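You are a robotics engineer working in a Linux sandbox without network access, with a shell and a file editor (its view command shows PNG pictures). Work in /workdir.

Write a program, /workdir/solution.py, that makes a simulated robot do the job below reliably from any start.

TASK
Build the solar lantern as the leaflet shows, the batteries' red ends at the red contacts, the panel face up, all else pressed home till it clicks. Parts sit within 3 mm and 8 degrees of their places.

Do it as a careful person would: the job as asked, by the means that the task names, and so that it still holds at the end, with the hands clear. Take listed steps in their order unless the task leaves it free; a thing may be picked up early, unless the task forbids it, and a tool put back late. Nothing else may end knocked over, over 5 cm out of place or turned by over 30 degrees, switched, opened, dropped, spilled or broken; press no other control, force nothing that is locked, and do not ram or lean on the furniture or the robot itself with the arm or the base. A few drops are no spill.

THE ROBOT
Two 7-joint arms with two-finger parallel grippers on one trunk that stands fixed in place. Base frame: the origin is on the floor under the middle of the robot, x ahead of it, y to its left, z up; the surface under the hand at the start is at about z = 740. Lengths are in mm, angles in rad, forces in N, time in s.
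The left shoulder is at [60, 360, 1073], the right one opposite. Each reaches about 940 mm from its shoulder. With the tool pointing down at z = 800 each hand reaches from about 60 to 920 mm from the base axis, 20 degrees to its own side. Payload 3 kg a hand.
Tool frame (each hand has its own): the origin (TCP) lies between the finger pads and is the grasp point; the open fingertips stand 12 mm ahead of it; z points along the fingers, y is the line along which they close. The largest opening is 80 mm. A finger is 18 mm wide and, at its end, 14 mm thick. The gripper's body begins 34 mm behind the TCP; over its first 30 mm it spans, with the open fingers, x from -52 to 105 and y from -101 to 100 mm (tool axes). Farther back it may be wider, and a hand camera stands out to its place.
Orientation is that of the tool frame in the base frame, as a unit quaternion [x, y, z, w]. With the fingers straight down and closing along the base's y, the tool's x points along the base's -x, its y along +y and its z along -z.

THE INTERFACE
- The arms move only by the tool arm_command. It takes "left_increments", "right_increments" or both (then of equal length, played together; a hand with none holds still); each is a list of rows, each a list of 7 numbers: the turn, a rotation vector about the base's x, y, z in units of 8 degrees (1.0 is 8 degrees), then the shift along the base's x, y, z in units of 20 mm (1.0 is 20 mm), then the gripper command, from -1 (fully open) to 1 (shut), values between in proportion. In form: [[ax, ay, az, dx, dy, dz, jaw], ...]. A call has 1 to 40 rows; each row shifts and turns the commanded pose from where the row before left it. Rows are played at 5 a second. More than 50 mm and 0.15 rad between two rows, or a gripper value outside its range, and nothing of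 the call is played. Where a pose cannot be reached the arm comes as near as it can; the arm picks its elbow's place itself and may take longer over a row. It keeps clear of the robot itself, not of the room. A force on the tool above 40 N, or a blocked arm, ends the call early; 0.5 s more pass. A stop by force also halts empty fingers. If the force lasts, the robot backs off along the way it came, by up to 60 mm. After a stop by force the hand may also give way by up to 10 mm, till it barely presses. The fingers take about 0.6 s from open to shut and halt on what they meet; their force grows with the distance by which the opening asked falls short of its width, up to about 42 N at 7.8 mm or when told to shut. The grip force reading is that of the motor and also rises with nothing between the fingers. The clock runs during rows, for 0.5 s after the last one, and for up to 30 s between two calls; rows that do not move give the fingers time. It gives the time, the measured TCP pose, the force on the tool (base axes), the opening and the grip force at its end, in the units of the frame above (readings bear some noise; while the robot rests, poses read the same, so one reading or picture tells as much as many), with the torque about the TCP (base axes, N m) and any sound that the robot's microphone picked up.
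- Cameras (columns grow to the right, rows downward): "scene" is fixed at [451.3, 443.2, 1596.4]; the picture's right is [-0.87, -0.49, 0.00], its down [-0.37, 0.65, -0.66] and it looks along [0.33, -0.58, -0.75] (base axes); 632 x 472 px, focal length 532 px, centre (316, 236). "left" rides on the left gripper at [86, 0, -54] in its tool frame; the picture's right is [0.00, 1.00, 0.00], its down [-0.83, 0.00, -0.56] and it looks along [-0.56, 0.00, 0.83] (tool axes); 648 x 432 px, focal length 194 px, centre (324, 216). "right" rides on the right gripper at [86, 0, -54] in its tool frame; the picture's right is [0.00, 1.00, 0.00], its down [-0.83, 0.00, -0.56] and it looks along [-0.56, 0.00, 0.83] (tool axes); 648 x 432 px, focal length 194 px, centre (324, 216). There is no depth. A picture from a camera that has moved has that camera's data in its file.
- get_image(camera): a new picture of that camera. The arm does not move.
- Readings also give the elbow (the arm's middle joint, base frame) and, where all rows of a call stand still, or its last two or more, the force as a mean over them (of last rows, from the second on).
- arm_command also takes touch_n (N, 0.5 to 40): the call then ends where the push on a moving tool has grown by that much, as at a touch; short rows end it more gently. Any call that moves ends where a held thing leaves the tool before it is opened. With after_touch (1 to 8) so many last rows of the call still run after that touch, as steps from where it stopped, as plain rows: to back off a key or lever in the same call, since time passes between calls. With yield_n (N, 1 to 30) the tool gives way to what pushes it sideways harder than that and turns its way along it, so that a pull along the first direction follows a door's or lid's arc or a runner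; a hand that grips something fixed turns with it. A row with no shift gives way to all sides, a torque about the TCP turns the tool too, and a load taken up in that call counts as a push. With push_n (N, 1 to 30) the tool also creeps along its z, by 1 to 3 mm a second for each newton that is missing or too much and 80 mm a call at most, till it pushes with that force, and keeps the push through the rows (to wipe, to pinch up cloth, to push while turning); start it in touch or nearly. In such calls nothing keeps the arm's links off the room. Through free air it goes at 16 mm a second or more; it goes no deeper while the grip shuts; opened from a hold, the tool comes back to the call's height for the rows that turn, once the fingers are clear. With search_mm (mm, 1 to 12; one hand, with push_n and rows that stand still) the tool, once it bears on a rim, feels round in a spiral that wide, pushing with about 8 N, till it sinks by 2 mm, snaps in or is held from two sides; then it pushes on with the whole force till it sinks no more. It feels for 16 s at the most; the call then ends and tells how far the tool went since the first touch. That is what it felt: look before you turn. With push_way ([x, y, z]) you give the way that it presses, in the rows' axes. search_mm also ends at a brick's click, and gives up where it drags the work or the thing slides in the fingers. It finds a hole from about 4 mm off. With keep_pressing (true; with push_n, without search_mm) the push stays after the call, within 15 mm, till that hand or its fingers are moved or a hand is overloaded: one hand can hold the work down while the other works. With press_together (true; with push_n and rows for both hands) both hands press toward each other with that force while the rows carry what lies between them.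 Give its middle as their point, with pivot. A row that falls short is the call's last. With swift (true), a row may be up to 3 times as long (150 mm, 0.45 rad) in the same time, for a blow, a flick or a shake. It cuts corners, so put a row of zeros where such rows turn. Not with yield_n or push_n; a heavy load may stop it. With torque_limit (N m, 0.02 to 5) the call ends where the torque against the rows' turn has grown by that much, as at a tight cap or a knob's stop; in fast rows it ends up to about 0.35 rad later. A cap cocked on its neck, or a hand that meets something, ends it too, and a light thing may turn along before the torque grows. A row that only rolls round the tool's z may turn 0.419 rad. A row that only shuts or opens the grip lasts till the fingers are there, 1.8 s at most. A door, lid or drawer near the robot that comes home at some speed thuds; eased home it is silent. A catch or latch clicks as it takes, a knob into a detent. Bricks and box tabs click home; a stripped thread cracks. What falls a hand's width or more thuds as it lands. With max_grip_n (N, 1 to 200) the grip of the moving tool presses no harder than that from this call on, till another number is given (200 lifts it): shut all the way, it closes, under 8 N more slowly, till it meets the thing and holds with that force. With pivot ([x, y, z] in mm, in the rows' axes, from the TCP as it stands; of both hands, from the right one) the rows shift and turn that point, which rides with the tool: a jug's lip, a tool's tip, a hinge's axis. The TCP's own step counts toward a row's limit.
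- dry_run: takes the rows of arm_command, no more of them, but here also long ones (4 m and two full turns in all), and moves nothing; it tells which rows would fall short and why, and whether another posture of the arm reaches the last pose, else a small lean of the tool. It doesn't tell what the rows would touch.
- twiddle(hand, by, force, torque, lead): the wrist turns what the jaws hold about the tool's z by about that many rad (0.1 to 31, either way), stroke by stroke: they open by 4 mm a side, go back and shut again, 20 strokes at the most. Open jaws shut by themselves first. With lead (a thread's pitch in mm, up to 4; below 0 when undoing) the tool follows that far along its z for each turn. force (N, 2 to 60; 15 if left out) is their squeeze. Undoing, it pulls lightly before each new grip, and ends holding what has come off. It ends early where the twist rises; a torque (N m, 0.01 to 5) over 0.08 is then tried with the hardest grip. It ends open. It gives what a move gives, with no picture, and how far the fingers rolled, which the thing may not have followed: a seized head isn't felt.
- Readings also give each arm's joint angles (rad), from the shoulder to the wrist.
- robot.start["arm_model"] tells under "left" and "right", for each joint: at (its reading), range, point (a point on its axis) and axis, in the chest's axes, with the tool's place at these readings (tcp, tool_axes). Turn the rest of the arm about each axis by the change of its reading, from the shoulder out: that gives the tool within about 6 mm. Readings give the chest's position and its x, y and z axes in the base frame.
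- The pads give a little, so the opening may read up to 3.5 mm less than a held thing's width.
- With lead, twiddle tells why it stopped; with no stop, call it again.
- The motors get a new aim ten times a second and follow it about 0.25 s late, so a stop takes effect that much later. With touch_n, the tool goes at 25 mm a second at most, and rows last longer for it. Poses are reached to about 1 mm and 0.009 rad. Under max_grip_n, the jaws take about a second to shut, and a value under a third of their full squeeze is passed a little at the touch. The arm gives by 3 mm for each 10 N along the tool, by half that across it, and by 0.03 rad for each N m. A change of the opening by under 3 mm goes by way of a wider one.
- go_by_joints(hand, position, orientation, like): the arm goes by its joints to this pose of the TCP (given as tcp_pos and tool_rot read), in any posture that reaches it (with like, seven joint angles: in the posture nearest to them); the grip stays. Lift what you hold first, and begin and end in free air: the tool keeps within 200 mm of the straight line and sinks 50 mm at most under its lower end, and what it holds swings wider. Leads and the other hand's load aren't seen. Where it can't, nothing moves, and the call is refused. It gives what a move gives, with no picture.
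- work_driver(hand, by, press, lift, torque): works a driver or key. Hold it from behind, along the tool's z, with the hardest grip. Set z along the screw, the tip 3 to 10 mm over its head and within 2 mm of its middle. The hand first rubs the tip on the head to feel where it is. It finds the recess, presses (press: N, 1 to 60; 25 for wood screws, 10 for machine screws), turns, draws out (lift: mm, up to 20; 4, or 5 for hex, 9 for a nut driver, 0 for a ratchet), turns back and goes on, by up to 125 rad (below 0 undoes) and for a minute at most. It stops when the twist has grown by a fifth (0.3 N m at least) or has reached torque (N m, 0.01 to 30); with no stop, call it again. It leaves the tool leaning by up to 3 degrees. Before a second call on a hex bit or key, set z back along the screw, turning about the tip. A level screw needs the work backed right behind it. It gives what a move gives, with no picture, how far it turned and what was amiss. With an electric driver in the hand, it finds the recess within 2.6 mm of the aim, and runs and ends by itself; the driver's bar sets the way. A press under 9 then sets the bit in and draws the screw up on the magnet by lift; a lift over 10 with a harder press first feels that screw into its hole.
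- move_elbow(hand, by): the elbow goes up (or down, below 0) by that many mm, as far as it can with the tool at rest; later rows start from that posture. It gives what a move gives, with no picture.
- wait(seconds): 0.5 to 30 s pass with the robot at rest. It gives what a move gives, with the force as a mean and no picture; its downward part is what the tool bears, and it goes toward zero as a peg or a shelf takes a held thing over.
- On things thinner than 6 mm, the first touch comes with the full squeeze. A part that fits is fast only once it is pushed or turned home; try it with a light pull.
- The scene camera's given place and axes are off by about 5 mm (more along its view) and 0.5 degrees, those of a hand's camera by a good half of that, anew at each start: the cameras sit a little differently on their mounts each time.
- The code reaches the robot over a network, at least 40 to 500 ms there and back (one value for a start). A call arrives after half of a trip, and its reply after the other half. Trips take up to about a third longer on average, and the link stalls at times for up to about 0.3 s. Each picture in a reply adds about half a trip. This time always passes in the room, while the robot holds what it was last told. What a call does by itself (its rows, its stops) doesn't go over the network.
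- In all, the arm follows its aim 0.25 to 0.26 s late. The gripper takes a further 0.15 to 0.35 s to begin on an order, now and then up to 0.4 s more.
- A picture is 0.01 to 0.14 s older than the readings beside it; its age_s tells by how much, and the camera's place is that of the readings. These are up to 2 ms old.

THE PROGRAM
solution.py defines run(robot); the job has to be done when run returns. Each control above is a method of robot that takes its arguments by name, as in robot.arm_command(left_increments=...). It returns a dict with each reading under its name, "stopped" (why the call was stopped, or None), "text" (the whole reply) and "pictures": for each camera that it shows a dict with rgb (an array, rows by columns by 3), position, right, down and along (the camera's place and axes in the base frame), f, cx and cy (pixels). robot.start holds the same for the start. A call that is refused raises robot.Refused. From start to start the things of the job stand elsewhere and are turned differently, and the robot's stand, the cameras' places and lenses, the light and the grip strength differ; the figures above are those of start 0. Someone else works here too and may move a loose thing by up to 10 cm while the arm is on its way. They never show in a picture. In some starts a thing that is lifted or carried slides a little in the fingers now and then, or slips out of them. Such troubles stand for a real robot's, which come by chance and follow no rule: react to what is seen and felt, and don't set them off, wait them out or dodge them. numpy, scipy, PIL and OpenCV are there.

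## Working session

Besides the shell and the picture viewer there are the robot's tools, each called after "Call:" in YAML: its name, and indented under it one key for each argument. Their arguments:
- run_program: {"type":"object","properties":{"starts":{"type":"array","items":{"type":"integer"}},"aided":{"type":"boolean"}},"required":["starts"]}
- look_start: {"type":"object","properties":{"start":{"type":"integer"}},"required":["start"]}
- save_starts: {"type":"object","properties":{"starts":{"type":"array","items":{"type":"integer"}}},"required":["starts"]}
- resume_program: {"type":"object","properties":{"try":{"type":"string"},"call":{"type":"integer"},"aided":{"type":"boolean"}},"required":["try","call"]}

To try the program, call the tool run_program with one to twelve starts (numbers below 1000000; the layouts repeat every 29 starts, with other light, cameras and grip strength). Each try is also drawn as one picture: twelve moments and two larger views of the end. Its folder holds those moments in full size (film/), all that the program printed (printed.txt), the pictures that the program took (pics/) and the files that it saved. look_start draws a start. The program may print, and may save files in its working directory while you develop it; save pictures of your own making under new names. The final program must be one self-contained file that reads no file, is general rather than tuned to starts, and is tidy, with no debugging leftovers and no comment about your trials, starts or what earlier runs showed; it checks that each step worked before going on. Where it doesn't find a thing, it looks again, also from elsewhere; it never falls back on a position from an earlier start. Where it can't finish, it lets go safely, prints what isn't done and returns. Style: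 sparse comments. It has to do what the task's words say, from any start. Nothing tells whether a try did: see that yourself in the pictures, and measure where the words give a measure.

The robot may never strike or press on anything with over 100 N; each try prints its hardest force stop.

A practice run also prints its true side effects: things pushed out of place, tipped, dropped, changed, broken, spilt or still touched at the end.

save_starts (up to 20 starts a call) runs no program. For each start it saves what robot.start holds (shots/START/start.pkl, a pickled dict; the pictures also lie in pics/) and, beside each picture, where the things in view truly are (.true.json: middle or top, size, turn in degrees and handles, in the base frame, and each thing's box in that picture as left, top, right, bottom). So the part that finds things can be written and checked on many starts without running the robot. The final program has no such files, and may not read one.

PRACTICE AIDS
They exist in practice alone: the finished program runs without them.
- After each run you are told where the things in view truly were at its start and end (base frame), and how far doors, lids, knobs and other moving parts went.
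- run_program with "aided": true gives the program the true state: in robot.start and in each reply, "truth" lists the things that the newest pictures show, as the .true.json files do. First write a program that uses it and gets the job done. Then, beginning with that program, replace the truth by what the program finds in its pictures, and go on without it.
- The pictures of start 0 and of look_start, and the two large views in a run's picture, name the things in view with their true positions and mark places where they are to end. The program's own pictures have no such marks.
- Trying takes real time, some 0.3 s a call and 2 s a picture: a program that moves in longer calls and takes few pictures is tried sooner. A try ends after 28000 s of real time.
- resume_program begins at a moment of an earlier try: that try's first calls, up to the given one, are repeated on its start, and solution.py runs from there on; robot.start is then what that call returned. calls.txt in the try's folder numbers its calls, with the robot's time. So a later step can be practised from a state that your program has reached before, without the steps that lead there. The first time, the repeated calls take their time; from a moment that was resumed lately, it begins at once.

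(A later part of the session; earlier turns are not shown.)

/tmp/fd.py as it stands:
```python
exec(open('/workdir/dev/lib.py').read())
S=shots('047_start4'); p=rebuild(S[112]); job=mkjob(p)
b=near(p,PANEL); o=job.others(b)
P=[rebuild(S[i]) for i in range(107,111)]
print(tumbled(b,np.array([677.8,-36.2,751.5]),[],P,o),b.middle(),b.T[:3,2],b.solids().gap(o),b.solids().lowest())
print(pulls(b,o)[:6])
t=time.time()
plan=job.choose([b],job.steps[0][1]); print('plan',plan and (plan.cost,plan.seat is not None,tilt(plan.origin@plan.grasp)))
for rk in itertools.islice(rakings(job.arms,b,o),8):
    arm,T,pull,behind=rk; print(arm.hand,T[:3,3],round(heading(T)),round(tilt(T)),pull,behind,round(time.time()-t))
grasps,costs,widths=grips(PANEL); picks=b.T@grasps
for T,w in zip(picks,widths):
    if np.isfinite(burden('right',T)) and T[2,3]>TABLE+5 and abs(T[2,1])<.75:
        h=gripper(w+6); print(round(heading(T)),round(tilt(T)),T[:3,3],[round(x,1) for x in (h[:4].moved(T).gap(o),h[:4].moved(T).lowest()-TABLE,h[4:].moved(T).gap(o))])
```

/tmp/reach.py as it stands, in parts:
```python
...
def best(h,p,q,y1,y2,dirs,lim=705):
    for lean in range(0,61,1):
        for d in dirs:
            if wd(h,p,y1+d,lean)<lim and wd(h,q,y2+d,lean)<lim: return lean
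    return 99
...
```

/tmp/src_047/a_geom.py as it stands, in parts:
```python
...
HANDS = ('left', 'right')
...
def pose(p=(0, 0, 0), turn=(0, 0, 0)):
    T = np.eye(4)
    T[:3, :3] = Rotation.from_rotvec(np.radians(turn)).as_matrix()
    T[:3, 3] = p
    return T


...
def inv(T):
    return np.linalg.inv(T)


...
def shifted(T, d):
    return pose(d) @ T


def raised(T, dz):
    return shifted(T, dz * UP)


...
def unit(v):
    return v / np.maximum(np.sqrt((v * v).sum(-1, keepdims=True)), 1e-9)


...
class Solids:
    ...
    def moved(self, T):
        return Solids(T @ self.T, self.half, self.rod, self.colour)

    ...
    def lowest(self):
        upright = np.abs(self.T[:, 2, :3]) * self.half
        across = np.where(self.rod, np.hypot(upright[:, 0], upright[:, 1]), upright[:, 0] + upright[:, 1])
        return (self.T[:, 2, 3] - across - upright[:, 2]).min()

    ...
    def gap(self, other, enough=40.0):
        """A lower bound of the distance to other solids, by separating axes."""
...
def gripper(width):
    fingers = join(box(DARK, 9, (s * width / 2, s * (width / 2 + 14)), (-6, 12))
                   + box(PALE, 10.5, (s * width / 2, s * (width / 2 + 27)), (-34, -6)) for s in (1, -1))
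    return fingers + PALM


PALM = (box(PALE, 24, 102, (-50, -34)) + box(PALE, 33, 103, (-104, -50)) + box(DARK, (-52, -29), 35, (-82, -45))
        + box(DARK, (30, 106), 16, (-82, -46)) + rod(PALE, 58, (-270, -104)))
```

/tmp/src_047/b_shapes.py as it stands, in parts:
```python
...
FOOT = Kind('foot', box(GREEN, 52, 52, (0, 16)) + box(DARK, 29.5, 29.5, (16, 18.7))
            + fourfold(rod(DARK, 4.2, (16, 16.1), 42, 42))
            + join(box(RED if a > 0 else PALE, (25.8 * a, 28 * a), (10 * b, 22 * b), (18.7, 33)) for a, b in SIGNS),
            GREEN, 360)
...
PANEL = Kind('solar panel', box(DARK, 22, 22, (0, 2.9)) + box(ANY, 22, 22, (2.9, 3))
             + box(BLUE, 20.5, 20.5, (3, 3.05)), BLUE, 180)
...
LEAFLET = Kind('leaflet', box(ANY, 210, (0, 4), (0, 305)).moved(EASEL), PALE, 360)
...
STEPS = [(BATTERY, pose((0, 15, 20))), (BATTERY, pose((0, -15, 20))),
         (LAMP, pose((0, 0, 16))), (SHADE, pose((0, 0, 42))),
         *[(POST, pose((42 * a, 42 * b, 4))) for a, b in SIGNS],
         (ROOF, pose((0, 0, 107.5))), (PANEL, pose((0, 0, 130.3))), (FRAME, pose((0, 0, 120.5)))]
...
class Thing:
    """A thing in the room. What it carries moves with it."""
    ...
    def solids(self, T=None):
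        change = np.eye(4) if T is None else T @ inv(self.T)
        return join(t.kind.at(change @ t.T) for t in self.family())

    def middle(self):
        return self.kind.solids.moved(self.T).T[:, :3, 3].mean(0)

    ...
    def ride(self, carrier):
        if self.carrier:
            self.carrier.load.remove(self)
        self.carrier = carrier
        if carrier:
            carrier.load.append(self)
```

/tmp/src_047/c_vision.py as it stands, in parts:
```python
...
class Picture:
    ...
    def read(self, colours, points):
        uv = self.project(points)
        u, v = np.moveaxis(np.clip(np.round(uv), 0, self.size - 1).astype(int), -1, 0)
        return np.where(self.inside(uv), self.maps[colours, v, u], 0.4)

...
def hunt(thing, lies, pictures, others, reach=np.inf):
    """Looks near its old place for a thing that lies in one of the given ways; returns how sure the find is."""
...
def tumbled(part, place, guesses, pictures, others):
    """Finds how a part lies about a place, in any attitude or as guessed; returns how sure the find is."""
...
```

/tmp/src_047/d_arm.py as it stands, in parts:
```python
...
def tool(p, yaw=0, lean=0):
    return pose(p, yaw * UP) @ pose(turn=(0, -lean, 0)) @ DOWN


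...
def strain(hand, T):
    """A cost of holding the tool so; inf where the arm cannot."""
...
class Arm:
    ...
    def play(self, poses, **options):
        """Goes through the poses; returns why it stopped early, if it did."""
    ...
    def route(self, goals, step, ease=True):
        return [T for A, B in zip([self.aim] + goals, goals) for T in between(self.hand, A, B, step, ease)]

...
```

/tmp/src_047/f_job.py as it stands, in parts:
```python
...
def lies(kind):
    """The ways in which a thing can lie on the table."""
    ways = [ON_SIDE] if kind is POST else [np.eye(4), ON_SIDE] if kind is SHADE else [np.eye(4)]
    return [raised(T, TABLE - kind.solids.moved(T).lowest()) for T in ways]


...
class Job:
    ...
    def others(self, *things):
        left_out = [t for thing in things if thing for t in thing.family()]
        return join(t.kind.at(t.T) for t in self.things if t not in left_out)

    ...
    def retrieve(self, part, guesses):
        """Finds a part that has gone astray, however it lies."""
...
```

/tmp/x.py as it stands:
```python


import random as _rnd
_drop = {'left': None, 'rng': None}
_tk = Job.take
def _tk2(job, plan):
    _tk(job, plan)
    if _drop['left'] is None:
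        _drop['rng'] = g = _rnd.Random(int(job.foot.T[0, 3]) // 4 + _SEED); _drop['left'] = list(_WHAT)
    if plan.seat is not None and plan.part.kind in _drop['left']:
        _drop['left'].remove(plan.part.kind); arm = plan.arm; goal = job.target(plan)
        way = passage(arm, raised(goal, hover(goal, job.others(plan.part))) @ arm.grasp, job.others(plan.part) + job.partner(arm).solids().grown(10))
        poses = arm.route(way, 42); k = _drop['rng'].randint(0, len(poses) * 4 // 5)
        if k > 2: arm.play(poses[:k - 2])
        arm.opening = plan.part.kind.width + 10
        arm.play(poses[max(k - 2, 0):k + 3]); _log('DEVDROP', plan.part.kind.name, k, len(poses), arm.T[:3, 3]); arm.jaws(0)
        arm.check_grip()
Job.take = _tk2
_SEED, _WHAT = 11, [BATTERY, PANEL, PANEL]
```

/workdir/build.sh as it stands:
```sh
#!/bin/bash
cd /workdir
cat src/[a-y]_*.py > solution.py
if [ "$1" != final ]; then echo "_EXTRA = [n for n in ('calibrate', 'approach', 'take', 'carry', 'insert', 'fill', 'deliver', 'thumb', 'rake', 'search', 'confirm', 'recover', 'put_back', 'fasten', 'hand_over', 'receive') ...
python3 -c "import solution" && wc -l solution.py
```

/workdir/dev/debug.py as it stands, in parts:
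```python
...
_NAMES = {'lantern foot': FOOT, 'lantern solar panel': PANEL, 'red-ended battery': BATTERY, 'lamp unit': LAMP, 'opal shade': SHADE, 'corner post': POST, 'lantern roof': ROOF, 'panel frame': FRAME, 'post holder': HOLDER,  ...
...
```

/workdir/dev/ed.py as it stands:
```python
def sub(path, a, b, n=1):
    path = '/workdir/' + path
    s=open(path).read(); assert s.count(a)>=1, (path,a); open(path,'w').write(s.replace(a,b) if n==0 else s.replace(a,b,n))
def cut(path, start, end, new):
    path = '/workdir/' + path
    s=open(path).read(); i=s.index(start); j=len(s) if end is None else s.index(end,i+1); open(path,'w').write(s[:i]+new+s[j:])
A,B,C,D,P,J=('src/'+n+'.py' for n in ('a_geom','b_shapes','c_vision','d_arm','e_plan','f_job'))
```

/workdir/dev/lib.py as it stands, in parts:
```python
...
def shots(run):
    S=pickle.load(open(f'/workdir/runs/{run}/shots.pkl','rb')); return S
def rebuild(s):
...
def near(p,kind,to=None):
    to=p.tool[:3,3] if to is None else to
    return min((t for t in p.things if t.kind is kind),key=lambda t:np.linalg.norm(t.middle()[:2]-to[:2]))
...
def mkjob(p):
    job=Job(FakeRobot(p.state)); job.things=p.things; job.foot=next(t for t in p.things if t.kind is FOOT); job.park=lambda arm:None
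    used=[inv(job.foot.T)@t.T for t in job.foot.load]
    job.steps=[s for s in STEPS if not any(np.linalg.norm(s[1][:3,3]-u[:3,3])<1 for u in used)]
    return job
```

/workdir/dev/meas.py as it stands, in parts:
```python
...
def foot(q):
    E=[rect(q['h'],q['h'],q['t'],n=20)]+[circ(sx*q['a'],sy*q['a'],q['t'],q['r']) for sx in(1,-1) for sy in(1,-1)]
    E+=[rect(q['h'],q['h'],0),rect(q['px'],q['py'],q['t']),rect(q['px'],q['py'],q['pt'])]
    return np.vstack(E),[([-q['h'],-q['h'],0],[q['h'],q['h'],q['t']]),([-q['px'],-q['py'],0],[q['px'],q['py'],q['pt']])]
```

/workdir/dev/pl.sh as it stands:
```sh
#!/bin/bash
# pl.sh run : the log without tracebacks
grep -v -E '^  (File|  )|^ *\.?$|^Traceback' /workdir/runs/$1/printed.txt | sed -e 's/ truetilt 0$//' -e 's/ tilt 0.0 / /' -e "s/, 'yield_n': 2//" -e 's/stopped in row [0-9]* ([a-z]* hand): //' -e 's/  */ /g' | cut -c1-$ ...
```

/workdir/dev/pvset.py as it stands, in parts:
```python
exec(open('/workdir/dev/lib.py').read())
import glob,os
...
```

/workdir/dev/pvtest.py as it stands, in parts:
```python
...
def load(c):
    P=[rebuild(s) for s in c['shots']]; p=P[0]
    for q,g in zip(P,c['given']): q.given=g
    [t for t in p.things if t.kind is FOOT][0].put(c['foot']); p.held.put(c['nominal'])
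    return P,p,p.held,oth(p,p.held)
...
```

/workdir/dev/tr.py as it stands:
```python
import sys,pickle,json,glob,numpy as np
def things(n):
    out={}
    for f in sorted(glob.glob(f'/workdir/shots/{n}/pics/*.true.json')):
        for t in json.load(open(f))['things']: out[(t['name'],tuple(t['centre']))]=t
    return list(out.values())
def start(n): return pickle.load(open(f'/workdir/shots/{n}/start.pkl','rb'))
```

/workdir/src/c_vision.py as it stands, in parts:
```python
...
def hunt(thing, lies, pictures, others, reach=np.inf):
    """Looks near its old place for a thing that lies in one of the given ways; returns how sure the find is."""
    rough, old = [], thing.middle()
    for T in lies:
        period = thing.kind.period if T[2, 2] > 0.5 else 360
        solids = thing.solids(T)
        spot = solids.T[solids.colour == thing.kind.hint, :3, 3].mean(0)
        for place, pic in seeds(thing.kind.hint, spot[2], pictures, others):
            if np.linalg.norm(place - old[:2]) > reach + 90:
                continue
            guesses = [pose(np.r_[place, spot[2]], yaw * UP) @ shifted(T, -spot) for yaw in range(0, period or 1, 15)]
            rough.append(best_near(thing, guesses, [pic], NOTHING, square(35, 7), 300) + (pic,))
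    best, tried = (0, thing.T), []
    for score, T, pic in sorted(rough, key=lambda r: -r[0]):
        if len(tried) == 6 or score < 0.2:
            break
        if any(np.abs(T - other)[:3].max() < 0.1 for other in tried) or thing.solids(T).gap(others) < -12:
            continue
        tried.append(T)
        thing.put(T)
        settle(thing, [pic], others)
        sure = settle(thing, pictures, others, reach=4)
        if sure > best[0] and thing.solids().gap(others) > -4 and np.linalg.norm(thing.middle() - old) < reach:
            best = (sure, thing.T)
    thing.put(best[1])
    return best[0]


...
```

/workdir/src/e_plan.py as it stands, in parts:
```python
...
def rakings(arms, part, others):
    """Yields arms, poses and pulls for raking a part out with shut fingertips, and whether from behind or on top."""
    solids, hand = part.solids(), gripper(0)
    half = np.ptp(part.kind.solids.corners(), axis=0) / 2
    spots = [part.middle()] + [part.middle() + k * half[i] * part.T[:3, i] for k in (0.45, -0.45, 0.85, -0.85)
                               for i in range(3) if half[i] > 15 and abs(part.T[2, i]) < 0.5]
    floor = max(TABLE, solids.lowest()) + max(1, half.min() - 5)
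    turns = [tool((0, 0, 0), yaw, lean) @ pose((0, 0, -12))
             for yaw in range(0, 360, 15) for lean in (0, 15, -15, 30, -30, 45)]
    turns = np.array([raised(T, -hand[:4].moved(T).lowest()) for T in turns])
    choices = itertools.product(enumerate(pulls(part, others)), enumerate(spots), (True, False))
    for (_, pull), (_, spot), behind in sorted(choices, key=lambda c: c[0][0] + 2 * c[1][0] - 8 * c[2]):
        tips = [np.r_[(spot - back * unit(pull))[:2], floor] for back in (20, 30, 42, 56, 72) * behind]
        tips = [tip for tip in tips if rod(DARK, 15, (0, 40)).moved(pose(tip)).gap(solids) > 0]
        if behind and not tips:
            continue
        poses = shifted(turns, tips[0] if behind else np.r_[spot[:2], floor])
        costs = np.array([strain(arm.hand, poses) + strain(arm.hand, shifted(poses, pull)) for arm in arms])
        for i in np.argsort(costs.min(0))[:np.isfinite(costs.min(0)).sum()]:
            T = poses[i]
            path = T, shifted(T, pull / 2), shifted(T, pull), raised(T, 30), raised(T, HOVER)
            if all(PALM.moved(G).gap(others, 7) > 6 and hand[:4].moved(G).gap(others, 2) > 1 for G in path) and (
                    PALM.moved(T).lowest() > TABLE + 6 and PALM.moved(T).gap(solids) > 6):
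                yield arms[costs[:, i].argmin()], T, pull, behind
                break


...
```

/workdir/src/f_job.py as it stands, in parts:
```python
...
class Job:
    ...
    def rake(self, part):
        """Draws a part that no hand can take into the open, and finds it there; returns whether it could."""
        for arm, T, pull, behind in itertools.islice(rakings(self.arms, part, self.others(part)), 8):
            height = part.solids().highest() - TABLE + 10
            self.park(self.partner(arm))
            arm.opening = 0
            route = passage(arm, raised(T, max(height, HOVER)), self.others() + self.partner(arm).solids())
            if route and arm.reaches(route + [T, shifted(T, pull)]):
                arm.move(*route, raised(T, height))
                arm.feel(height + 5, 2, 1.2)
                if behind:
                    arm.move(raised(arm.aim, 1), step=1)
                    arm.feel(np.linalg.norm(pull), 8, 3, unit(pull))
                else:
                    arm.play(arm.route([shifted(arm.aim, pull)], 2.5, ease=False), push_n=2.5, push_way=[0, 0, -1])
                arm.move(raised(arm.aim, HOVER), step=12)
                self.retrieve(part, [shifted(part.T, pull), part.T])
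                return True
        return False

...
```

```bash
cd /workdir && export OMP_NUM_THREADS=1 && cat > /tmp/e.py <<'EOF'
exec(open('/workdir/dev/ed.py').read())
sub(C,'''        if sure > best[0] and thing.solids().gap(others) > -4 and np.linalg.norm(thing.middle() - old) < reach:
''','''        fits = thing.solids(raised(thing.T, 1.5)).gap(others) > -4
        if sure > best[0] and fits and np.linalg.norm(thing.middle() - old) < reach:
''')
sub(P,'''tips[0] if behind else np.r_[spot[:2], floor])''','''tips[0] if behind else np.r_[spot[:2], max(floor, spot[2] + 1.5)])''')
EOF
python3 /tmp/e.py; sed -i '/^grasps,costs/,$d' /tmp/fd.py; cat >> /tmp/fd.py <<'EOF'
print(hunt(b,lies(PANEL),P,o,reach=40),b.middle())
EOF
python3 /tmp/fd.py; grep -n "" runs/047_start4/calls.txt | sed -n '440,475p' | cut -c1-150
```

```text
0.7460462763606847 [678.36 -36.64 746.52] [ 0.16 -0.01  0.99] -0.6913827821622931 740.4657824192644
[array([  -0., -110.,    0.]), array([  0., 110.,   0.]), array([-18.12, -67.61,   0.  ])]
plan None
left [672.36 -36.64 762.91] 0 30 [  -0. -110.    0.] False 2
left [672.36 -36.64 762.91] 0 30 [  0. 110.   0.] False 2
left [672.36 -36.64 762.91] 0 30 [-18.12 -67.61   0.  ] False 2
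left [662.63 -35.73 764.51] 0 30 [  -0. -110.    0.] False 2
left [662.63 -35.73 764.51] 0 30 [  0. 110.   0.] False 2
left [671.44 -46.49 762.95] 0 30 [  -0. -110.    0.] False 2
left [662.63 -35.73 764.51] 0 30 [-18.12 -67.61   0.  ] False 2
left [671.44 -46.49 762.95] 0 30 [  0. 110.   0.] False 2
0 [678.36 -36.64 746.52]
440:440 882.1 s arm_command
441:441 884.5 s arm_command
442:442 886.2 s arm_command
443:443 888.4 s arm_command
444:444 890.2 s arm_command
445:445 891.9 s arm_command
446:446 893.8 s arm_command
447:447 895.5 s arm_command
448:448 897.0 s arm_command
449:449 898.2 s arm_command
450:450 898.6 s dry_run
451:451 903.6 s arm_command
452:452 904.1 s dry_run
453:453 909.4 s arm_command
454:454 909.8 s get_image
455:455 910.4 s dry_run
456:456 914.9 s arm_command
457:457 915.2 s get_image
458:458 915.8 s dry_run
459:459 917.5 s arm_command
460:460 917.9 s get_image
461:461 918.4 s dry_run
462:462 923.0 s arm_command
463:463 923.3 s get_image
464:464 924.4 s dry_run
465:465 932.3 s arm_command
466:466 932.6 s get_image
467:467 933.2 s dry_run
468:468 937.7 s arm_command
469:469 938.9 s arm_command
470:470 939.3 s get_image
471:471 939.9 s dry_run
472:472 943.0 s arm_command
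473:473 943.4 s get_image
474:474 944.0 s dry_run
475:475 948.2 s arm_command
```

```bash
cd /workdir && cat dev/x_base.py; cat dev/x_flip.py | head -60; ls runs | tail -20
```

```text
class X:
    def __init__(s, robot, hand, other):
        s.r, s.h, s.o = robot, hand, other
        s.st = dict(robot.start); s.arm = Arm(robot, hand, s.st); s.arm.opening = 0; s.heard = ''
    def say(s, tag):
        s.heard = s.st.pop('heard', '') or ''
        print(tag, 'p', s.st[s.h + '_tcp_pos'], 'F', s.st[s.h + '_wrist_force'], 'M', s.st.get(s.h + '_mean force'), 'T', s.st[s.h + '_wrist_torque'], 'w', s.arm.width, s.heard, flush=True)
        s.st.pop(s.h + '_mean force', None)
    def push(s, F, n=8, **o): s.arm.play([s.arm.aim] * n, push_n=F, push_way=[0, 0, -1], **o); s.say(f'push {F} {o}')
    def zs(s): return [(t['name'][-5:], t['centre'][2]) for t in s.r.get_image(camera=s.o)['truth'] if t['name'][-4:] in ('foot', 'unit', 'hade', 'roof', 'post', 'rame', 'anel', 'tery')]
    def pull(s, up=4):
        s.push(1); s.arm.move(raised(s.arm.aim, up), step=1); s.say('lifted')
        print('PULL', s.zs())
        s.arm.feel(up + 4, 1.5, 0.5); s.say('back')

def _flip(job, part):
    h = part.kind.solids.highest()
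    loc = Job.locate
    job.locate(part, job.look(job.arms[0])) if False else None
    part.ride(None)
    real = part.kind.solids
    part.kind.solids = real.moved(pose((0, 0, h), (180, 0, 0)))
    part.put(part.T @ pose((0, 0, h), (180, 0, 0)))
    bites = list(part.kind.bites)
    if part.kind is ROOF: ROOF.bites[0] = (19, 7, 0, 46); ROOF.bites[2] = (6, 7, 0, 45)
    try:
        job.plan = job.approach(part.kind, [s for k, s in STEPS if k is part.kind][0])
        _log('DEVPLAN', job.plan.passed, job.plan.goal)
        job.take(job.plan)
        job.hand_over(job.plan)
        _log('DEVHANDED', [(a.T[:3, 3], a.width) for a in job.arms])
        job.deliver(job.plan)
    finally:
        part.kind.solids = real; part.kind.bites = bites
        part.put(part.T @ pose((0, 0, h), (180, 0, 0)))
_sv = Job.survey
def _sv2(job):
    _sv(job)
    for kind in _WHAT:
        part = next(t for t in job.things if t.kind is kind)
        seat = [s for k, s in STEPS if k is kind][0]
        try:
            _flip(job, part)
            job.retrieve(part, [])
            job.plan = job.approach(kind, seat)
            _log('DEVPLAN2', job.plan.passed)
            job.take(job.plan)
            job.hand_over(job.plan)
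            _log('DEVHANDED2', [(a.T[:3, 3], a.width) for a in job.arms])
            job.deliver(job.plan)
            job.retrieve(part, [])
        except Trouble as e:
            _log('DEVFAIL', e); job.withdraw(); break
    job.steps = []
Job.survey = _sv2
_jw = Arm.jaws
def _jw2(arm, opening, **k):
    if _dbg['tag'] == 'hand_over' and opening == 0: _dbg['job'].look(arm)
    r = _jw(arm, opening, **k)
    if _dbg['tag'] == 'hand_over':
        s = arm.state
        _log('DEVJAWS', arm.hand, opening, r, *[(s[h + '_tcp_pos'], s[h + '_grip_width'], s[h + '_wrist_force']) for h in HANDS])
        if opening == 0: _dbg['job'].look(arm)
    return r
Arm.jaws = _jw2
042_start22
042_start27
042_start7
043_start12
043_start3
044_start20
044_start3
045_start20
045_start3
045_start9
046_start10
046_start13
046_start16
046_start2
046_start24
046_start4
047_start10
047_start17
047_start22
047_start4
```

```bash
cd /workdir && export OMP_NUM_THREADS=1 && cat > dev/mkres.py <<'EOF'
# mkres.py run shot [kind]: writes /tmp/x.py that takes up the state of that shot
exec(open('/workdir/dev/lib.py').read())
run,i=sys.argv[1],int(sys.argv[2]); S=shots(run); s=S[i]
cams={h:[(q['fix'].tolist(),q['offset'].tolist(),np.array(q['tint']).tolist()) for q in S[:i+1] if q['cam']==h][-1] for h in HANDS}
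things=[(n,T.tolist(),c) for n,T,c,h in s['things']]
open('/tmp/x.py','w').write(f'''
def _resume(job):
    kinds = {{k.name: k for k in list(_NAMES.values()) + [LEAFLET]}}; things = {things}; cams = {cams}
    job.things = [Thing(kinds[n], np.array(T)) for n, T, c in things]
    for t, (n, T, c) in zip(job.things, things):
        if c is not None: t.ride(job.things[c]); t.clicked = t.carrier.kind is FOOT
    job.foot = next(t for t in job.things if t.kind is FOOT)
    job.foot.load.sort(key=lambda t: [k for k, _ in STEPS].index(t.kind))
    for a in job.arms: a.camera.fix, a.camera.offset, a.camera.tint = map(np.array, cams[a.hand]); a.camera.count = 50
    used = [inv(job.foot.T) @ t.T for t in job.foot.load]
    job.steps = [s for s in STEPS if not any(np.linalg.norm(s[1][:3, 3] - u[:3, 3]) < 1 for u in used)]
    job.link.snaps = sum(t.kind.press > 0 for t in job.foot.load)
    for t in job.things:
        if t.kind is job.steps[0][0] and not t.carrier: job.retrieve(t, [])
Job.survey = _resume
''')
print('call',s['call'])
EOF
python3 dev/mkres.py 047_start4 112 && ./build.sh /tmp/x.py
```

```text
call 485
1996 solution.py
```

Call:
resume_program:
  try: "047_start4"
  call: 485
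  aided: true

```text
start 4: the program ran to its end; ended at 1585 s after 209 calls; force stops 2, the hardest at 40 N; side effects: none; picture: runs/048_start4/film.png
truly, at the start (base frame, mm): lantern foot middle [753.0, -47.0, 756.0], turned -93.0 degrees; lantern solar panel middle [628.0, -35.0, 756.0], turned -89.0 degrees; red-ended battery middle [626.0, 69.0, 753.0], turned 1.0 degrees; red-ended battery middle [626.0, 24.0, 753.0], turned 1.0 degrees; lamp unit middle [893.0, 60.0, 774.0], turned -58.0 degrees; opal shade middle [900.0, 178.0, 776.0], turned -57.0 degrees; corner post middle [830.0, -261.0, 804.0], turned -88.0 degrees; corner post middle [832.0, -301.0, 804.0], turned -88.0 degrees; corner post middle [833.0, -341.0, 804.0], turned -88.0 degrees; corner post middle [834.0, -381.0, 804.0], turned -88.0 degrees; lantern roof middle [698.0, -250.0, 754.0], turned -87.0 degrees; panel frame middle [748.0, -419.0, 748.0], turned -120.0 degrees; parts rest middle [627.0, 9.0, 747.0], turned -89.0 degrees
truly, at the end (base frame, mm): lantern foot middle [755.0, -47.0, 756.0], turned -93.0 degrees; lantern solar panel middle [754.0, -47.0, 872.0], turned -93.0 degrees; lamp unit middle [755.0, -47.0, 790.0], turned -93.0 degrees; opal shade middle [755.0, -47.0, 818.0], turned -93.0 degrees; corner post middle [794.0, -91.0, 803.0], turned -63.0 degrees; corner post middle [715.0, -3.0, 803.0], turned -64.0 degrees; corner post middle [710.0, -87.0, 803.0], turned -63.0 degrees; corner post middle [799.0, -8.0, 803.0], turned -94.0 degrees; lantern roof middle [755.0, -47.0, 861.0], turned -93.0 degrees; panel frame middle [755.0, -47.0, 869.0], turned -93.0 degrees
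                                                                                                                                                                                                                                                                                                                                                                                                                                                                                                                                                                                                                                                                                                                                                                                                                                                                                                                                                                                                                                                                                                                                                                                                                                                                                                                                                                                                                                                                                                                                                                                                                                                                                                                                                                                                                                                                                                                                                                                                                                                                                                                                                                                                                                                                                                                                                                                                                                                                                                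                                                                                                  .
```

```bash
cd /workdir && ./build.sh final; dev/pl.sh 048_start4 190 | head -120
```

```text
1884 solution.py
[1032|876] tumbled 0.76 pic 3 from [675. -35.9 752.3] solar panel at [678.8 -36.9 745.7] yaw -5.2 tilt 9.5 ERR [-0.2 0.1 -0.3] yaw -89.2 truetilt 10
[1032|876] hunt 0.00 solar panel at [678.8 -36.9 745.7] yaw -5.2 tilt 9.5 ERR [-0.2 0.1 -0.3] yaw -89.2 truetilt 10
[1032|876] RETRIEVED solar panel at [678.8 -36.9 745.7] yaw 84.7 tilt 9.5 ERR [-0.2 0.1 -0.3] yaw 0.7 truetilt 10
[1032|877] NOPLAN
[1053|894] #17 l {'touch_n': 2} at [663.3, -35.9, 764.1] F [-0.3, -0.7, 0.4] w 0.0 touch; 
[1058|900] #18 l {'push_n': 2.5} at [646.3, -106.4, 755.2] F [-0.2, 0.0, 1.2] w 13.9 the force on the tool passed its limit 
[1090|935] tumbled 0.77 pic 7 from [675.4 -52.6 752.4] solar panel at [673.8 -53.7 746.7] yaw 93.0 tilt 10.9 ERR [-0.2 -0.7 0.7] yaw 0.0 truetilt 12
[1090|936] hunt 0.00 solar panel at [673.8 -53.7 746.7] yaw 93.0 tilt 10.9 ERR [-0.2 -0.7 0.7] yaw 0.0 truetilt 12
[1090|936] RETRIEVED solar panel at [673.8 -53.7 746.7] yaw 93.0 tilt 10.9 ERR [-0.2 -0.7 0.7] yaw 0.0 truetilt 12
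[1090|936] RAKED True
[1090|937] NOPLAN
[1114|954] #35 l {'touch_n': 2} at [667.5, -53.8, 764.2] F [-0.4, -1.6, -0.3] w 0.1 touch; 
[1119|962] #36 l {'push_n': 2.5} at [650.0, -121.6, 755.2] F [-4.6, 2.5, 4.8] w 13.8 the force on the tool passed its limit 
[1155|1002] tumbled 0.79 pic 11 from [668.2 -65. 752.8] solar panel at [669. -65.2 747.1] yaw 12.8 tilt 10.0 ERR [-0. -0.2 0.1] yaw -89.2 truetilt 13
[1155|1002] hunt 0.00 solar panel at [669. -65.2 747.1] yaw 12.8 tilt 10.0 ERR [-0. -0.2 0.1] yaw -89.2 truetilt 13
[1155|1002] RETRIEVED solar panel at [669. -65.2 747.1] yaw 102.4 tilt 10.0 ERR [-0. -0.2 0.1] yaw 0.4 truetilt 13
[1155|1002] RAKED True
[1155|1003] NOPLAN
[1183|1029] #57 l {'touch_n': 2} at [662.0, -64.0, 764.1] F [-1.0, 0.5, 0.6] w 0.1 touch; 
[1188|1038] #58 l {'push_n': 2.5} at [638.1, -159.7, 755.2] F [1.3, 3.0, 3.0] w 0.1 
[1197|1040] #59 l {'push_n': 2.5} at [633.1, -171.0, 756.2] F [-0.5, -0.4, 0.2] w 0.1 
[1230|1084] tumbled 0.82 pic 15 from [667.6 -78.2 751.2] solar panel at [665.2 -79.7 746.5] yaw 16.9 tilt 10.8 ERR [ 0.2 0.3 -0.5] yaw 88.9 truetilt 11
[1230|1085] hunt 0.00 solar panel at [665.2 -79.7 746.5] yaw 16.9 tilt 10.8 ERR [ 0.2 0.3 -0.5] yaw 88.9 truetilt 11
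[1230|1085] RETRIEVED solar panel at [665.2 -79.7 746.5] yaw 107.7 tilt 10.8 ERR [ 0.2 0.3 -0.5] yaw -0.3 truetilt 11
[1230|1085] RAKED True
[1230|1088] NOPLAN
[1257|1109] #78 r {'touch_n': 2} at [659.6, -81.3, 764.0] F [-0.7, -0.1, 0.3] w 0.0 touch;
[1262|1118] #79 r {'push_n': 2.5} at [611.3, -165.0, 755.1] F [-0.2, 1.5, 1.0] w 0.0 
[1271|1120] #80 r {'push_n': 2.5} at [604.8, -176.6, 758.9] F [-1.4, -0.1, 0.1] w 0.0 
[1283|1128] UNFOLD right [-0.129, -0.41, -0.187, 2.66, -0.094, 0.89, -0.239]
[1307|1165] tumbled 0.79 pic 19 from [656.3 -99.3 749.6] solar panel at [656.5 -98.9 745.4] yaw -74.7 tilt 11.2 ERR [ 0.5 -0.9 0.4] yaw 0.3 truetilt 8
[1307|1165] hunt 0.74 solar panel at [656.8 -98.7 741.5] yaw 14.9 ERR [ 0.8 -0.7 -3.5] yaw 89.9 truetilt 8
[1307|1165] RETRIEVED solar panel at [656.5 -98.9 745.4] yaw -74.7 tilt 11.2 ERR [ 0.5 -0.9 0.4] yaw 0.3 truetilt 8
[1307|1165] RAKED True
[1307|1170] NOPLAN
[1338|1191] #102 r {'touch_n': 2} at [655.0, -97.3, 760.5] F [0.1, 0.0, 1.6] w 0.1 touch;
[1343|1200] #103 r {'push_n': 2.5} at [630.8, -193.1, 757.3] F [-0.2, 0.2, 1.3] w 0.1 
[1352|1201] #104 r {'push_n': 2.5} at [626.8, -203.5, 757.0] F [0.3, 1.3, 2.4] w 0.1 
[1408|1258] tumbled 0.80 pic 27 from [ 638.5 -179. 748.5] solar panel at [ 638. -178.2 741.4] yaw 8.0 tilt 1.0 ERR [-0. -0.2 0.4] yaw 90.0
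[1408|1258] hunt 0.93 solar panel at [ 638.1 -178.2 741.5] yaw 8.0 ERR [ 0.1 -0.2 0.5] yaw 90.0
[1408|1259] RETRIEVED solar panel at [ 638.1 -178.2 741.5] yaw 98.0 ERR [ 0.1 -0.2 0.5] yaw -0.0
[1408|1259] RAKED True
[1408|1265] PLAN solar panel right last=True cost 3.3 lean 0 then 0 tilted 0 to [754.5 -47.3 870.3] call 132
[1434|1272] pic 28 sure 0.98 solar panel at [ 638.1 -178.3 741.5] yaw 97.7 ERR [ 0.1 -0.3 0.5] yaw -0.3
[1437|1274] pic 29 sure 0.91 solar panel at [ 639.2 -178.4 741.5] yaw 97.8 ERR [ 1.2 -0.4 0.5] yaw -0.2
[1439|1276] #139 r {'touch_n': 4} at [638.5, -177.4, 755.4] F [-0.1, 0.7, 0.1] w 60.2 
[1455|1287] pic 30 sure 0.93 foot at [754.3 -47.3 756.5] yaw -93.1 ERR [-0.7 -0.3 0.5] yaw -0.1
[1462|1292] watch [(array([753.7, 152.1, 944.3]), -90, 20)] worker -3
[1462|1296] pic 32 foot 0.91 at [754.3 -47.4 756.5] yaw -93.2 ERR [-0.7 -0.4 0.5] yaw -0.2
[1462|1296] held 0.68 w 42.9 slid [0. 0. 0.] [0. 0. 0.] solar panel at [754.3 -47.9 920.8] yaw 86.9 tilt 0.1 ERR [ 1.3 0.1 -0.2] yaw -0.1
[1466|1301] pic 34 foot 0.91 at [754.7 -47.4 756.5] yaw -93.2 ERR [-0.3 -0.4 0.5] yaw -0.2
[1466|1301] held 0.70 w 42.9 slid [ 1.4 -0.4 -1. ] [ 0. -0.7 0.1] solar panel at [755. -46.3 886.3] yaw 86.8 tilt 0.8 ERR [-0. -0.3 1.3] yaw -0.2
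[1470|1304] #157 r {'touch_n': 2} at [757.6, -46.9, 885.3] F [0.2, -0.7, -0.9] w 42.9 touch;
[1472|1306] #158 r {'touch_n': 2} at [756.4, -46.9, 884.0] F [-0.3, 0.1, -0.2] w 42.9 
[1478|1310] CONFIRM True clicked False sure 0.64 misfit 2.3 solar panel at [754.4 -46.8 873. ] yaw 85.6 tilt 1.6 ERR [0.4 0.2 1. ] yaw -1.4
[1485|1314] FILLED solar panel snaps 9 pops 0
[1485|1314] PLAN panel frame right last=True cost 1.9 lean 0 then 0 tilted 0 to [754.5 -47.4 860.5] call 165
[1490|1317] pic 37 sure 0.92 panel frame at [ 747.8 -418.7 748.5] yaw 60.4 ERR [-0.2 0.3 0.5] yaw 0.4
[1492|1319] pic 38 sure 0.94 panel frame at [ 748.7 -418.4 748.5] yaw 60.3 ERR [0.7 0.6 0.5] yaw 0.3
[1494|1321] #171 r {'touch_n': 4} at [747.3, -419.5, 757.5] F [0.2, -0.6, 0.2] w 71.7 
[1509|1332] pic 39 sure 0.90 foot at [754.6 -47. 756.5] yaw -93.1 ERR [-0.4 -0. 0.5] yaw -0.1
[1514|1338] watch [(array([554. , -46.9, 944. ]), 0, 40)] worker 87
[1514|1341] pic 41 foot 0.85 at [754.6 -47.1 756.5] yaw -93.2 ERR [-0.4 -0.1 0.5] yaw -0.2
[1514|1341] held 0.94 w 57.4 slid [ 0.6 -0.5 -1.2] [-0.3 -0.1 -0. ] panel frame at [753.7 -47.6 919.9] yaw 86.5 tilt 0.3 ERR [0.7 0.4 0.9] yaw -0.5
[1518|1345] pic 43 foot 0.88 at [754.8 -47.1 756.5] yaw -93.1 ERR [-0.2 -0.1 0.5] yaw -0.1
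[1518|1345] held 0.93 w 57.4 slid [ 0.9 -0.3 -0.7] [-0.3 0. -0. ] panel frame at [754.4 -47.7 891.6] yaw 86.5 tilt 0.4 ERR [0.4 0.3 0.6] yaw -0.5
[1522|1353] #187 r {'touch_n': 2} at [754.8, -47.2, 880.0] F [-0.2, 0.3, -0.7] w 57.4 touch;
[1527|1354] #188 r {} at [755.9, -47.3, 880.0] F [0.6, -0.7, 0.4] w 68.3 pop 
[1531|1358] CONFIRM True clicked False sure 0.87 misfit 1.9 panel frame at [754.8 -47. 870.2] yaw 86.9 tilt 1.2 ERR [-0.2 0. 0.2] yaw -0.1
[1537|1360] THUMB panel frame 8
[1542|1365] #197 r {'touch_n': 2} at [754.3, -47.8, 890.4] F [-0.2, -1.2, 0.6] w 38.5 touch;
[1545|1367] #198 r {'touch_n': 2} at [754.4, -47.7, 890.4] F [-1.3, -0.8, 0.5] w 38.5 touch; 
[1547|1369] #199 r {'touch_n': 2} at [754.3, -47.5, 889.7] F [0.6, 0.2, -0.1] w 38.5 snap touch; 
[1552|1371] THUMB lamp unit 3.5
[1564|1379] #205 r {'touch_n': 2} at [707.7, -44.9, 783.1] F [-0.7, -0.2, -0.3] w 0.2 snap touch;
[1572|1381] FILLED panel frame snaps 11 pops 1
[1585|1388] END pictures 46 calls 209
```

```bash
cd /workdir && export OMP_NUM_THREADS=1 && cat > /tmp/e.py <<'EOF'
exec(open('/workdir/dev/ed.py').read())
sub(J,'''                    arm.play(arm.route([shifted(arm.aim, pull)], 2.5, ease=False), push_n=2.5, push_way=[0, 0, -1])
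''','''                    stroke = arm.route([shifted(arm.aim, pull)], 2.8, ease=False)
                    arm.play(stroke, push_n=2.5, push_way=[0, 0, -1], yield_n=4, touch_n=12)
''')
EOF
python3 /tmp/e.py; cat > /tmp/fd.py <<'EOF'
exec(open('/workdir/dev/lib.py').read())
S=shots('047_start4'); p=rebuild(S[112]); job=mkjob(p)
b=near(p,PANEL); o=job.others(b)
P=[rebuild(S[i]) for i in range(107,111)]
tumbled(b,np.array([677.8,-36.2,751.5]),[],P,o)
hand=gripper(0)
for pull in ((0,-110,0),(0,110,0)):
  pull=np.array(pull)
  for lean in (30,45):
    T=tool((0,0,0),0,lean)@pose((0,0,-12)); T=raised(T,-hand[:4].moved(T).lowest())
    for dx in (0,4,-4):
        G=shifted(T,np.r_[(b.middle()-42*unit(pull))[:2]+(dx,0),741.5])
        print(pull,lean,dx,[(round(PALM.moved(H).gap(o),1),round(hand[:4].moved(H).gap(o),1)) for H in (G,shifted(G,pull/2),shifted(G,pull),raised(G,30),raised(G,70))],[round(float(strain(h,G)),1) for h in HANDS])
EOF
python3 /tmp/fd.py | sed 's/np.float64//g'; ./build.sh /tmp/x.py
```

```text
[   0 -110    0] 30 0 [((12.2), (0.3)), ((11.4), (-1.0)), ((11.4), (10.3)), ((9.2), (24.9)), ((23.5), (24.9))] [3.3, 3.3]
[   0 -110    0] 30 4 [((10.2), (3.8)), ((7.4), (2.5)), ((7.4), (9.5)), ((5.8), (20.9)), ((19.5), (20.9))] [3.3, 3.3]
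[   0 -110    0] 30 -4 [((14.2), (-3.2)), ((14.9), (-4.4)), ((15.4), (10.3)), ((12.7), (25.5)), ((27.5), (28.9))] [3.3, 3.3]
[   0 -110    0] 45 0 [((-5.4), (-0.1)), ((-4.4), (-1.1)), ((8.4), (7.2)), ((15.8), (25.5)), ((36.9), (26.3))] [6.6, 6.6]
[   0 -110    0] 45 4 [((-8.3), (2.7)), ((-7.2), (1.7)), ((8.4), (7.2)), ((12.9), (22.3)), ((32.9), (22.3))] [6.6, 6.6]
[   0 -110    0] 45 -4 [((-2.6), (-2.9)), ((-1.6), (-4.0)), ((8.4), (7.2)), ((18.6), (25.5)), (40.0, (30.3))] [6.6, 6.6]
[  0 110   0] 30 0 [((11.4), (-1.2)), ((12.6), (-0.4)), ((11.9), (0.9)), ((6.0), (20.1)), ((23.5), (20.2))] [3.3, 3.3]
[  0 110   0] 30 4 [((7.4), (2.3)), ((10.6), (3.1)), ((9.9), (4.4)), ((2.5), (16.1)), ((19.5), (16.2))] [3.3, 3.3]
[  0 110   0] 30 -4 [((15.3), (-4.5)), ((14.6), (-3.8)), ((13.9), (-2.6)), ((9.4), (24.1)), ((27.5), (24.2))] [3.3, 3.3]
[  0 110   0] 45 0 [((-3.8), (-1.3)), ((-4.9), (-0.6)), ((-5.9), (0.4)), ((17.4), (21.6)), ((36.9), (21.6))] [6.6, 6.6]
[  0 110   0] 45 4 [((-6.7), (1.5)), ((-7.7), (2.2)), ((-8.8), (3.2)), ((14.5), (17.6)), ((32.9), (17.6))] [6.6, 6.6]
[  0 110   0] 45 -4 [((-1.0), (-4.1)), ((-2.1), (-3.5)), ((-3.1), (-2.4)), ((20.2), (25.5)), (40.0, (25.6))] [6.6, 6.6]
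1997 solution.py
```

Call:
resume_program:
  try: "047_start4"
  call: 485
  aided: true

```text
start 4: the program ran to its end; ended at 1906 s after 354 calls; force stops 0; side effects: none; picture: runs/049_start4/film.png
truly, at the start (base frame, mm): lantern foot middle [753.0, -47.0, 756.0], turned -93.0 degrees; lantern solar panel middle [628.0, -35.0, 756.0], turned -89.0 degrees; red-ended battery middle [626.0, 69.0, 753.0], turned 1.0 degrees; red-ended battery middle [626.0, 24.0, 753.0], turned 1.0 degrees; lamp unit middle [893.0, 60.0, 774.0], turned -58.0 degrees; opal shade middle [900.0, 178.0, 776.0], turned -57.0 degrees; corner post middle [830.0, -261.0, 804.0], turned -88.0 degrees; corner post middle [832.0, -301.0, 804.0], turned -88.0 degrees; corner post middle [833.0, -341.0, 804.0], turned -88.0 degrees; corner post middle [834.0, -381.0, 804.0], turned -88.0 degrees; lantern roof middle [698.0, -250.0, 754.0], turned -87.0 degrees; panel frame middle [748.0, -419.0, 748.0], turned -120.0 degrees; parts rest middle [627.0, 9.0, 747.0], turned -89.0 degrees
truly, at the end (base frame, mm): lantern foot middle [752.0, -46.0, 756.0], turned -89.0 degrees; lantern solar panel middle [753.0, -46.0, 872.0], turned -89.0 degrees; lamp unit middle [752.0, -46.0, 790.0], turned -89.0 degrees; opal shade middle [752.0, -46.0, 818.0], turned -89.0 degrees; corner post middle [795.0, -87.0, 803.0], turned -59.0 degrees; corner post middle [710.0, -4.0, 803.0], turned -60.0 degrees; corner post middle [711.0, -88.0, 803.0], turned -59.0 degrees; corner post middle [794.0, -3.0, 803.0], turned -90.0 degrees; lantern roof middle [752.0, -46.0, 861.0], turned -89.0 degrees; panel frame middle [752.0, -46.0, 869.0], turned -89.0 degrees
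                                                                                                                                                                                                                                                                                                                                                                                                                                                                                                                                                                                                                                                                                                                                                                                                                                                                                                                                                                                                                                                                                                                                                                                                                                                                                                                                                                                                                                                                                                                                                                                                                                                                                                                                                                                                                                                                                                                                                                                                                                                                                                                                                                                                                                                                                                                                                                                                                                                                                                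                                                                                                  .
```

```bash
cd /workdir && ./build.sh final; dev/pl.sh 049_start4 190 | grep -v -E "hunt|tumbled|pic |NOPLAN|watch" | head -90
```

```text
1885 solution.py
[1032|41] RETRIEVED solar panel at [679.2 -36.9 745.6] yaw 84.6 tilt 11.2 ERR [ 0.2 0.1 -0.4] yaw 0.6 truetilt 10
[1054|60] #16 l {'touch_n': 2} at [664.2, -36.3, 764.2] F [0.6, 0.2, 1.0] w 0.0 touch; 
[1059|70] #17 l {'push_n': 2.5, 'yield_n': 4, 'touch_n': 12} at [663.8, 74.0, 760.9] F [-0.8, -1.2, 2.5] w 0.0 
[1123|132] RETRIEVED solar panel at [689.2 13. 751.4] yaw -94.6 tilt 22.7 ERR [-0.8 1. 1.4] yaw -1.6 truetilt 24
[1123|132] RAKED True
[1152|157] #48 l {'touch_n': 2} at [674.0, 15.0, 760.1] F [-0.7, 0.0, 0.5] w 0.0 
[1159|166] #49 l {'push_n': 2.5, 'yield_n': 4, 'touch_n': 12} at [702.2, 122.3, 758.0] F [-0.5, -0.5, 2.4] w 0.0 
[1218|224] RETRIEVED solar panel at [713.3 98.6 741.5] yaw 76.6 ERR [ 0.3 -0.4 0.5] yaw -0.4
[1218|224] RAKED True
[1218|238] PLAN solar panel left last=False cost 10.7 lean 0 then 0 tilted 0 to [ 615. -150. 740.] call 75
[1253|251] #81 l {'touch_n': 4} at [713.4, 98.1, 756.6] F [-0.3, -1.1, -0.7] w 59.9 
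[1262|260] #86 l {} at [625.8, -119.4, 900.3] F [-1.4, -1.3, -0.2] w 0.1 thud the held thing left the tool; the comma
[1266|260] TROUBLE in carry the solar panel slipped out
the solar panel slipped out; trying again
[1298|307] RETRIEVED solar panel at [ 629.7 -111.9 741.5] yaw -94.7 ERR [-0.3 0.1 0.5] yaw 0.3
[1334|337] #107 r {'touch_n': 2} at [630.1, -110.9, 755.4] F [0.4, -0.3, 0.6] w 0.0 touch;
[1338|346] #108 r {'push_n': 2.5, 'yield_n': 4, 'touch_n': 12} at [630.0, -223.0, 755.0] F [0.2, 0.3, 3.1] w 0.0 
[1403|414] RETRIEVED solar panel at [ 634.1 -200.7 741.5] yaw 82.4 ERR [0.1 0.3 0.5] yaw 0.4
[1403|414] RAKED True
[1403|423] PLAN solar panel right last=True cost 3.3 lean 0 then 0 tilted 0 to [754.5 -47.3 870.3] call 136
[1432|436] #142 r {'touch_n': 4} at [634.6, -200.7, 756.0] F [-0.1, 0.5, 0.1] w 59.8 
[1451|458] held 0.68 w 42.5 slid [0. 0. 0.] [0. 0. 0.] solar panel at [754.7 -47. 920.6] yaw 87.1 tilt 0.4 ERR [-0.3 -1. -1.4] yaw 0.1
[1451|460] #154 r {} at [756.3, -47.4, 905.9] F [0.2, 0.1, 0.4] w 0.3 the held thing left the tool; the comma
[1455|460] TROUBLE in insert the solar panel slipped out
the solar panel slipped out; trying again
[1472|472] UNFOLD right [-0.136, -0.412, -0.18, 2.662, -0.096, 0.885, -0.236]
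[1683|657] RETRIEVED solar panel at [754.3 -45.1 874. ] yaw 90.2 tilt 4.9 ERR [ 1.3 -0.1 0. ] yaw 0.2 truetilt 6
[1704|665] PLAN solar panel right last=True cost 2.3 lean 5 then 0 tilted 0 to [755. -47. 870.3] call 253
[1715|673] #260 r {'touch_n': 4} at [753.4, -42.1, 885.9] F [0.5, -0.1, -0.1] w 59.6 
[1718|677] #262 r {} at [753.3, -41.7, 884.3] F [0.1, 0.4, 2.2] w 43.0 pop 
[1729|689] held 0.66 w 43.0 slid [0. 0. 0.] [0. 0. 0.] solar panel at [754.3 -47.3 922.9] yaw 87.1 tilt 0.3 ERR [ 0.3 1.7 -1.1] yaw 1.1 truetilt 2
[1734|694] held 0.74 w 43.0 slid [ 1.2 -0.4 -0.4] [ 0. -1.8 0. ] solar panel at [752.6 -47.5 885.3] yaw 90.8 tilt 2.0 ERR [-0.4 1.5 -0.7] yaw 0.8 truetilt 2
[1737|698] #275 r {'touch_n': 2} at [753.6, -42.9, 884.6] F [-0.7, -0.2, -0.2] w 43.0 
[1744|703] CONFIRM True clicked False sure 0.62 misfit 2.3 solar panel at [753.1 -47.9 871.6] yaw 91.3 tilt 2.1 ERR [ 0.1 -1.9 -1.4] yaw 0.3
[1750|706] THUMB lamp unit 3.5
[1763|714] #287 r {'touch_n': 2} at [704.9, -45.7, 782.1] F [0.1, 0.1, 0.7] w 0.0 touch;
[1767|715] #288 r {'touch_n': 2} at [704.9, -45.4, 781.9] F [-1.0, -0.7, 0.4] w 0.0 touch; 
[1768|717] #289 r {'touch_n': 2} at [704.9, -45.4, 781.9] F [-0.3, 0.5, 0.8] w 0.0 touch; 
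[1770|718] #290 r {'touch_n': 2.5} at [705.0, -45.3, 782.0] F [-0.3, 0.1, 0.3] w 0.0 touch; 
[1771|719] #291 r {'touch_n': 2.5} at [705.0, -45.3, 782.0] F [-0.4, 0.1, 0.4] w 0.0 touch; 
[1773|721] #292 r {'touch_n': 3} at [705.1, -44.6, 782.0] F [-0.1, -0.2, -0.5] w 0.0 touch; 
[1775|722] #293 r {'touch_n': 3} at [705.0, -45.6, 782.3] F [-0.4, 0.2, 0.4] w 0.0 touch; 
[1776|724] #294 r {'touch_n': 3} at [705.0, -45.7, 782.3] F [-0.1, -0.5, 1.5] w 0.0 touch; 
[1778|725] #295 r {'touch_n': 3.5} at [705.1, -45.6, 782.5] F [0.2, 0.0, 0.6] w 0.0 touch; 
[1779|727] #296 r {'touch_n': 3.5} at [704.9, -45.5, 782.1] F [-0.8, -1.3, 0.5] w 0.0 touch; 
[1784|729] THUMB roof 3.5
[1791|735] #301 r {'touch_n': 2} at [752.8, -46.8, 874.0] F [0.6, -0.4, 0.6] w 68.3 touch;
[1794|736] #302 r {'touch_n': 2} at [753.2, -46.4, 874.0] F [0.0, 0.6, -0.2] w 68.2 touch; 
[1796|738] #303 r {'touch_n': 2} at [752.9, -47.1, 873.7] F [-0.7, 0.1, 0.2] w 68.2 touch; 
[1797|741] #304 r {'touch_n': 2.5} at [753.1, -47.1, 872.6] F [-0.1, 0.5, 0.0] w 68.2 touch; 
[1799|743] #305 r {'touch_n': 2.5} at [753.2, -47.1, 872.6] F [-0.5, -0.1, 0.8] w 68.2 touch; 
[1801|746] #306 r {'touch_n': 3} at [752.7, -47.1, 872.6] F [-0.1, -0.2, -0.2] w 68.2 touch; 
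[1803|748] #307 r {'touch_n': 3} at [752.6, -46.0, 872.4] F [0.5, 0.4, 0.0] w 68.2 touch; 
[1804|750] #308 r {'touch_n': 3} at [752.7, -46.1, 872.4] F [0.6, 0.3, 0.3] w 68.2 touch; 
[1806|752] #309 r {'touch_n': 3.5} at [752.4, -45.5, 872.4] F [0.6, 0.1, 1.0] w 68.2 touch; 
[1808|754] #310 r {'touch_n': 3.5} at [752.3, -45.8, 872.4] F [0.7, 0.3, 0.4] w 68.2 touch; 
[1813|756] THUMB shade 3.5
[1819|762] #315 r {'touch_n': 2} at [710.3, -45.8, 810.9] F [-0.9, -0.1, -0.8] w 0.0 snap touch;
[1826|764] FILLED solar panel snaps 10 pops 1
[1838|771] PLAN panel frame right last=True cost 1.8 lean 0 then 0 tilted 0 to [752.5 -46. 860.5] call 320
[1847|780] #326 r {'touch_n': 4} at [748.4, -418.3, 758.9] F [1.4, 0.5, 0.2] w 72.7 
[1866|806] held 0.90 w 57.5 slid [ 0.4 -0.2 -0.6] [-0.3 0.3 0. ] panel frame at [752.1 -45.1 920. ] yaw 90.8 tilt 0.3 ERR [ 0.1 -0.1 1. ] yaw -0.2
[1870|814] held 0.93 w 57.5 slid [ 0.5 -0.4 -0.3] [-0.1 0.1 -0.2] panel frame at [752.6 -46. 893.1] yaw 91.0 tilt 0.4 ERR [-0.4 -0. 0.1] yaw -0.0
[1874|823] #341 r {'touch_n': 2} at [754.1, -46.0, 884.9] F [-0.3, 0.1, 0.5] w 57.5 touch;
[1882|828] CONFIRM True clicked False sure 0.90 misfit 1.4 panel frame at [752.4 -46.3 870.3] yaw 91.3 tilt 0.1 ERR [-0.6 -0.3 0.3] yaw 0.3
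[1890|832] THUMB panel frame 8
[1894|838] #351 r {'touch_n': 2} at [752.9, -46.5, 890.0] F [-0.4, -0.5, 0.6] w 38.6 snap touch;
[1901|841] FILLED panel frame snaps 11 pops 1
[1906|845] END pictures 83 calls 354
```

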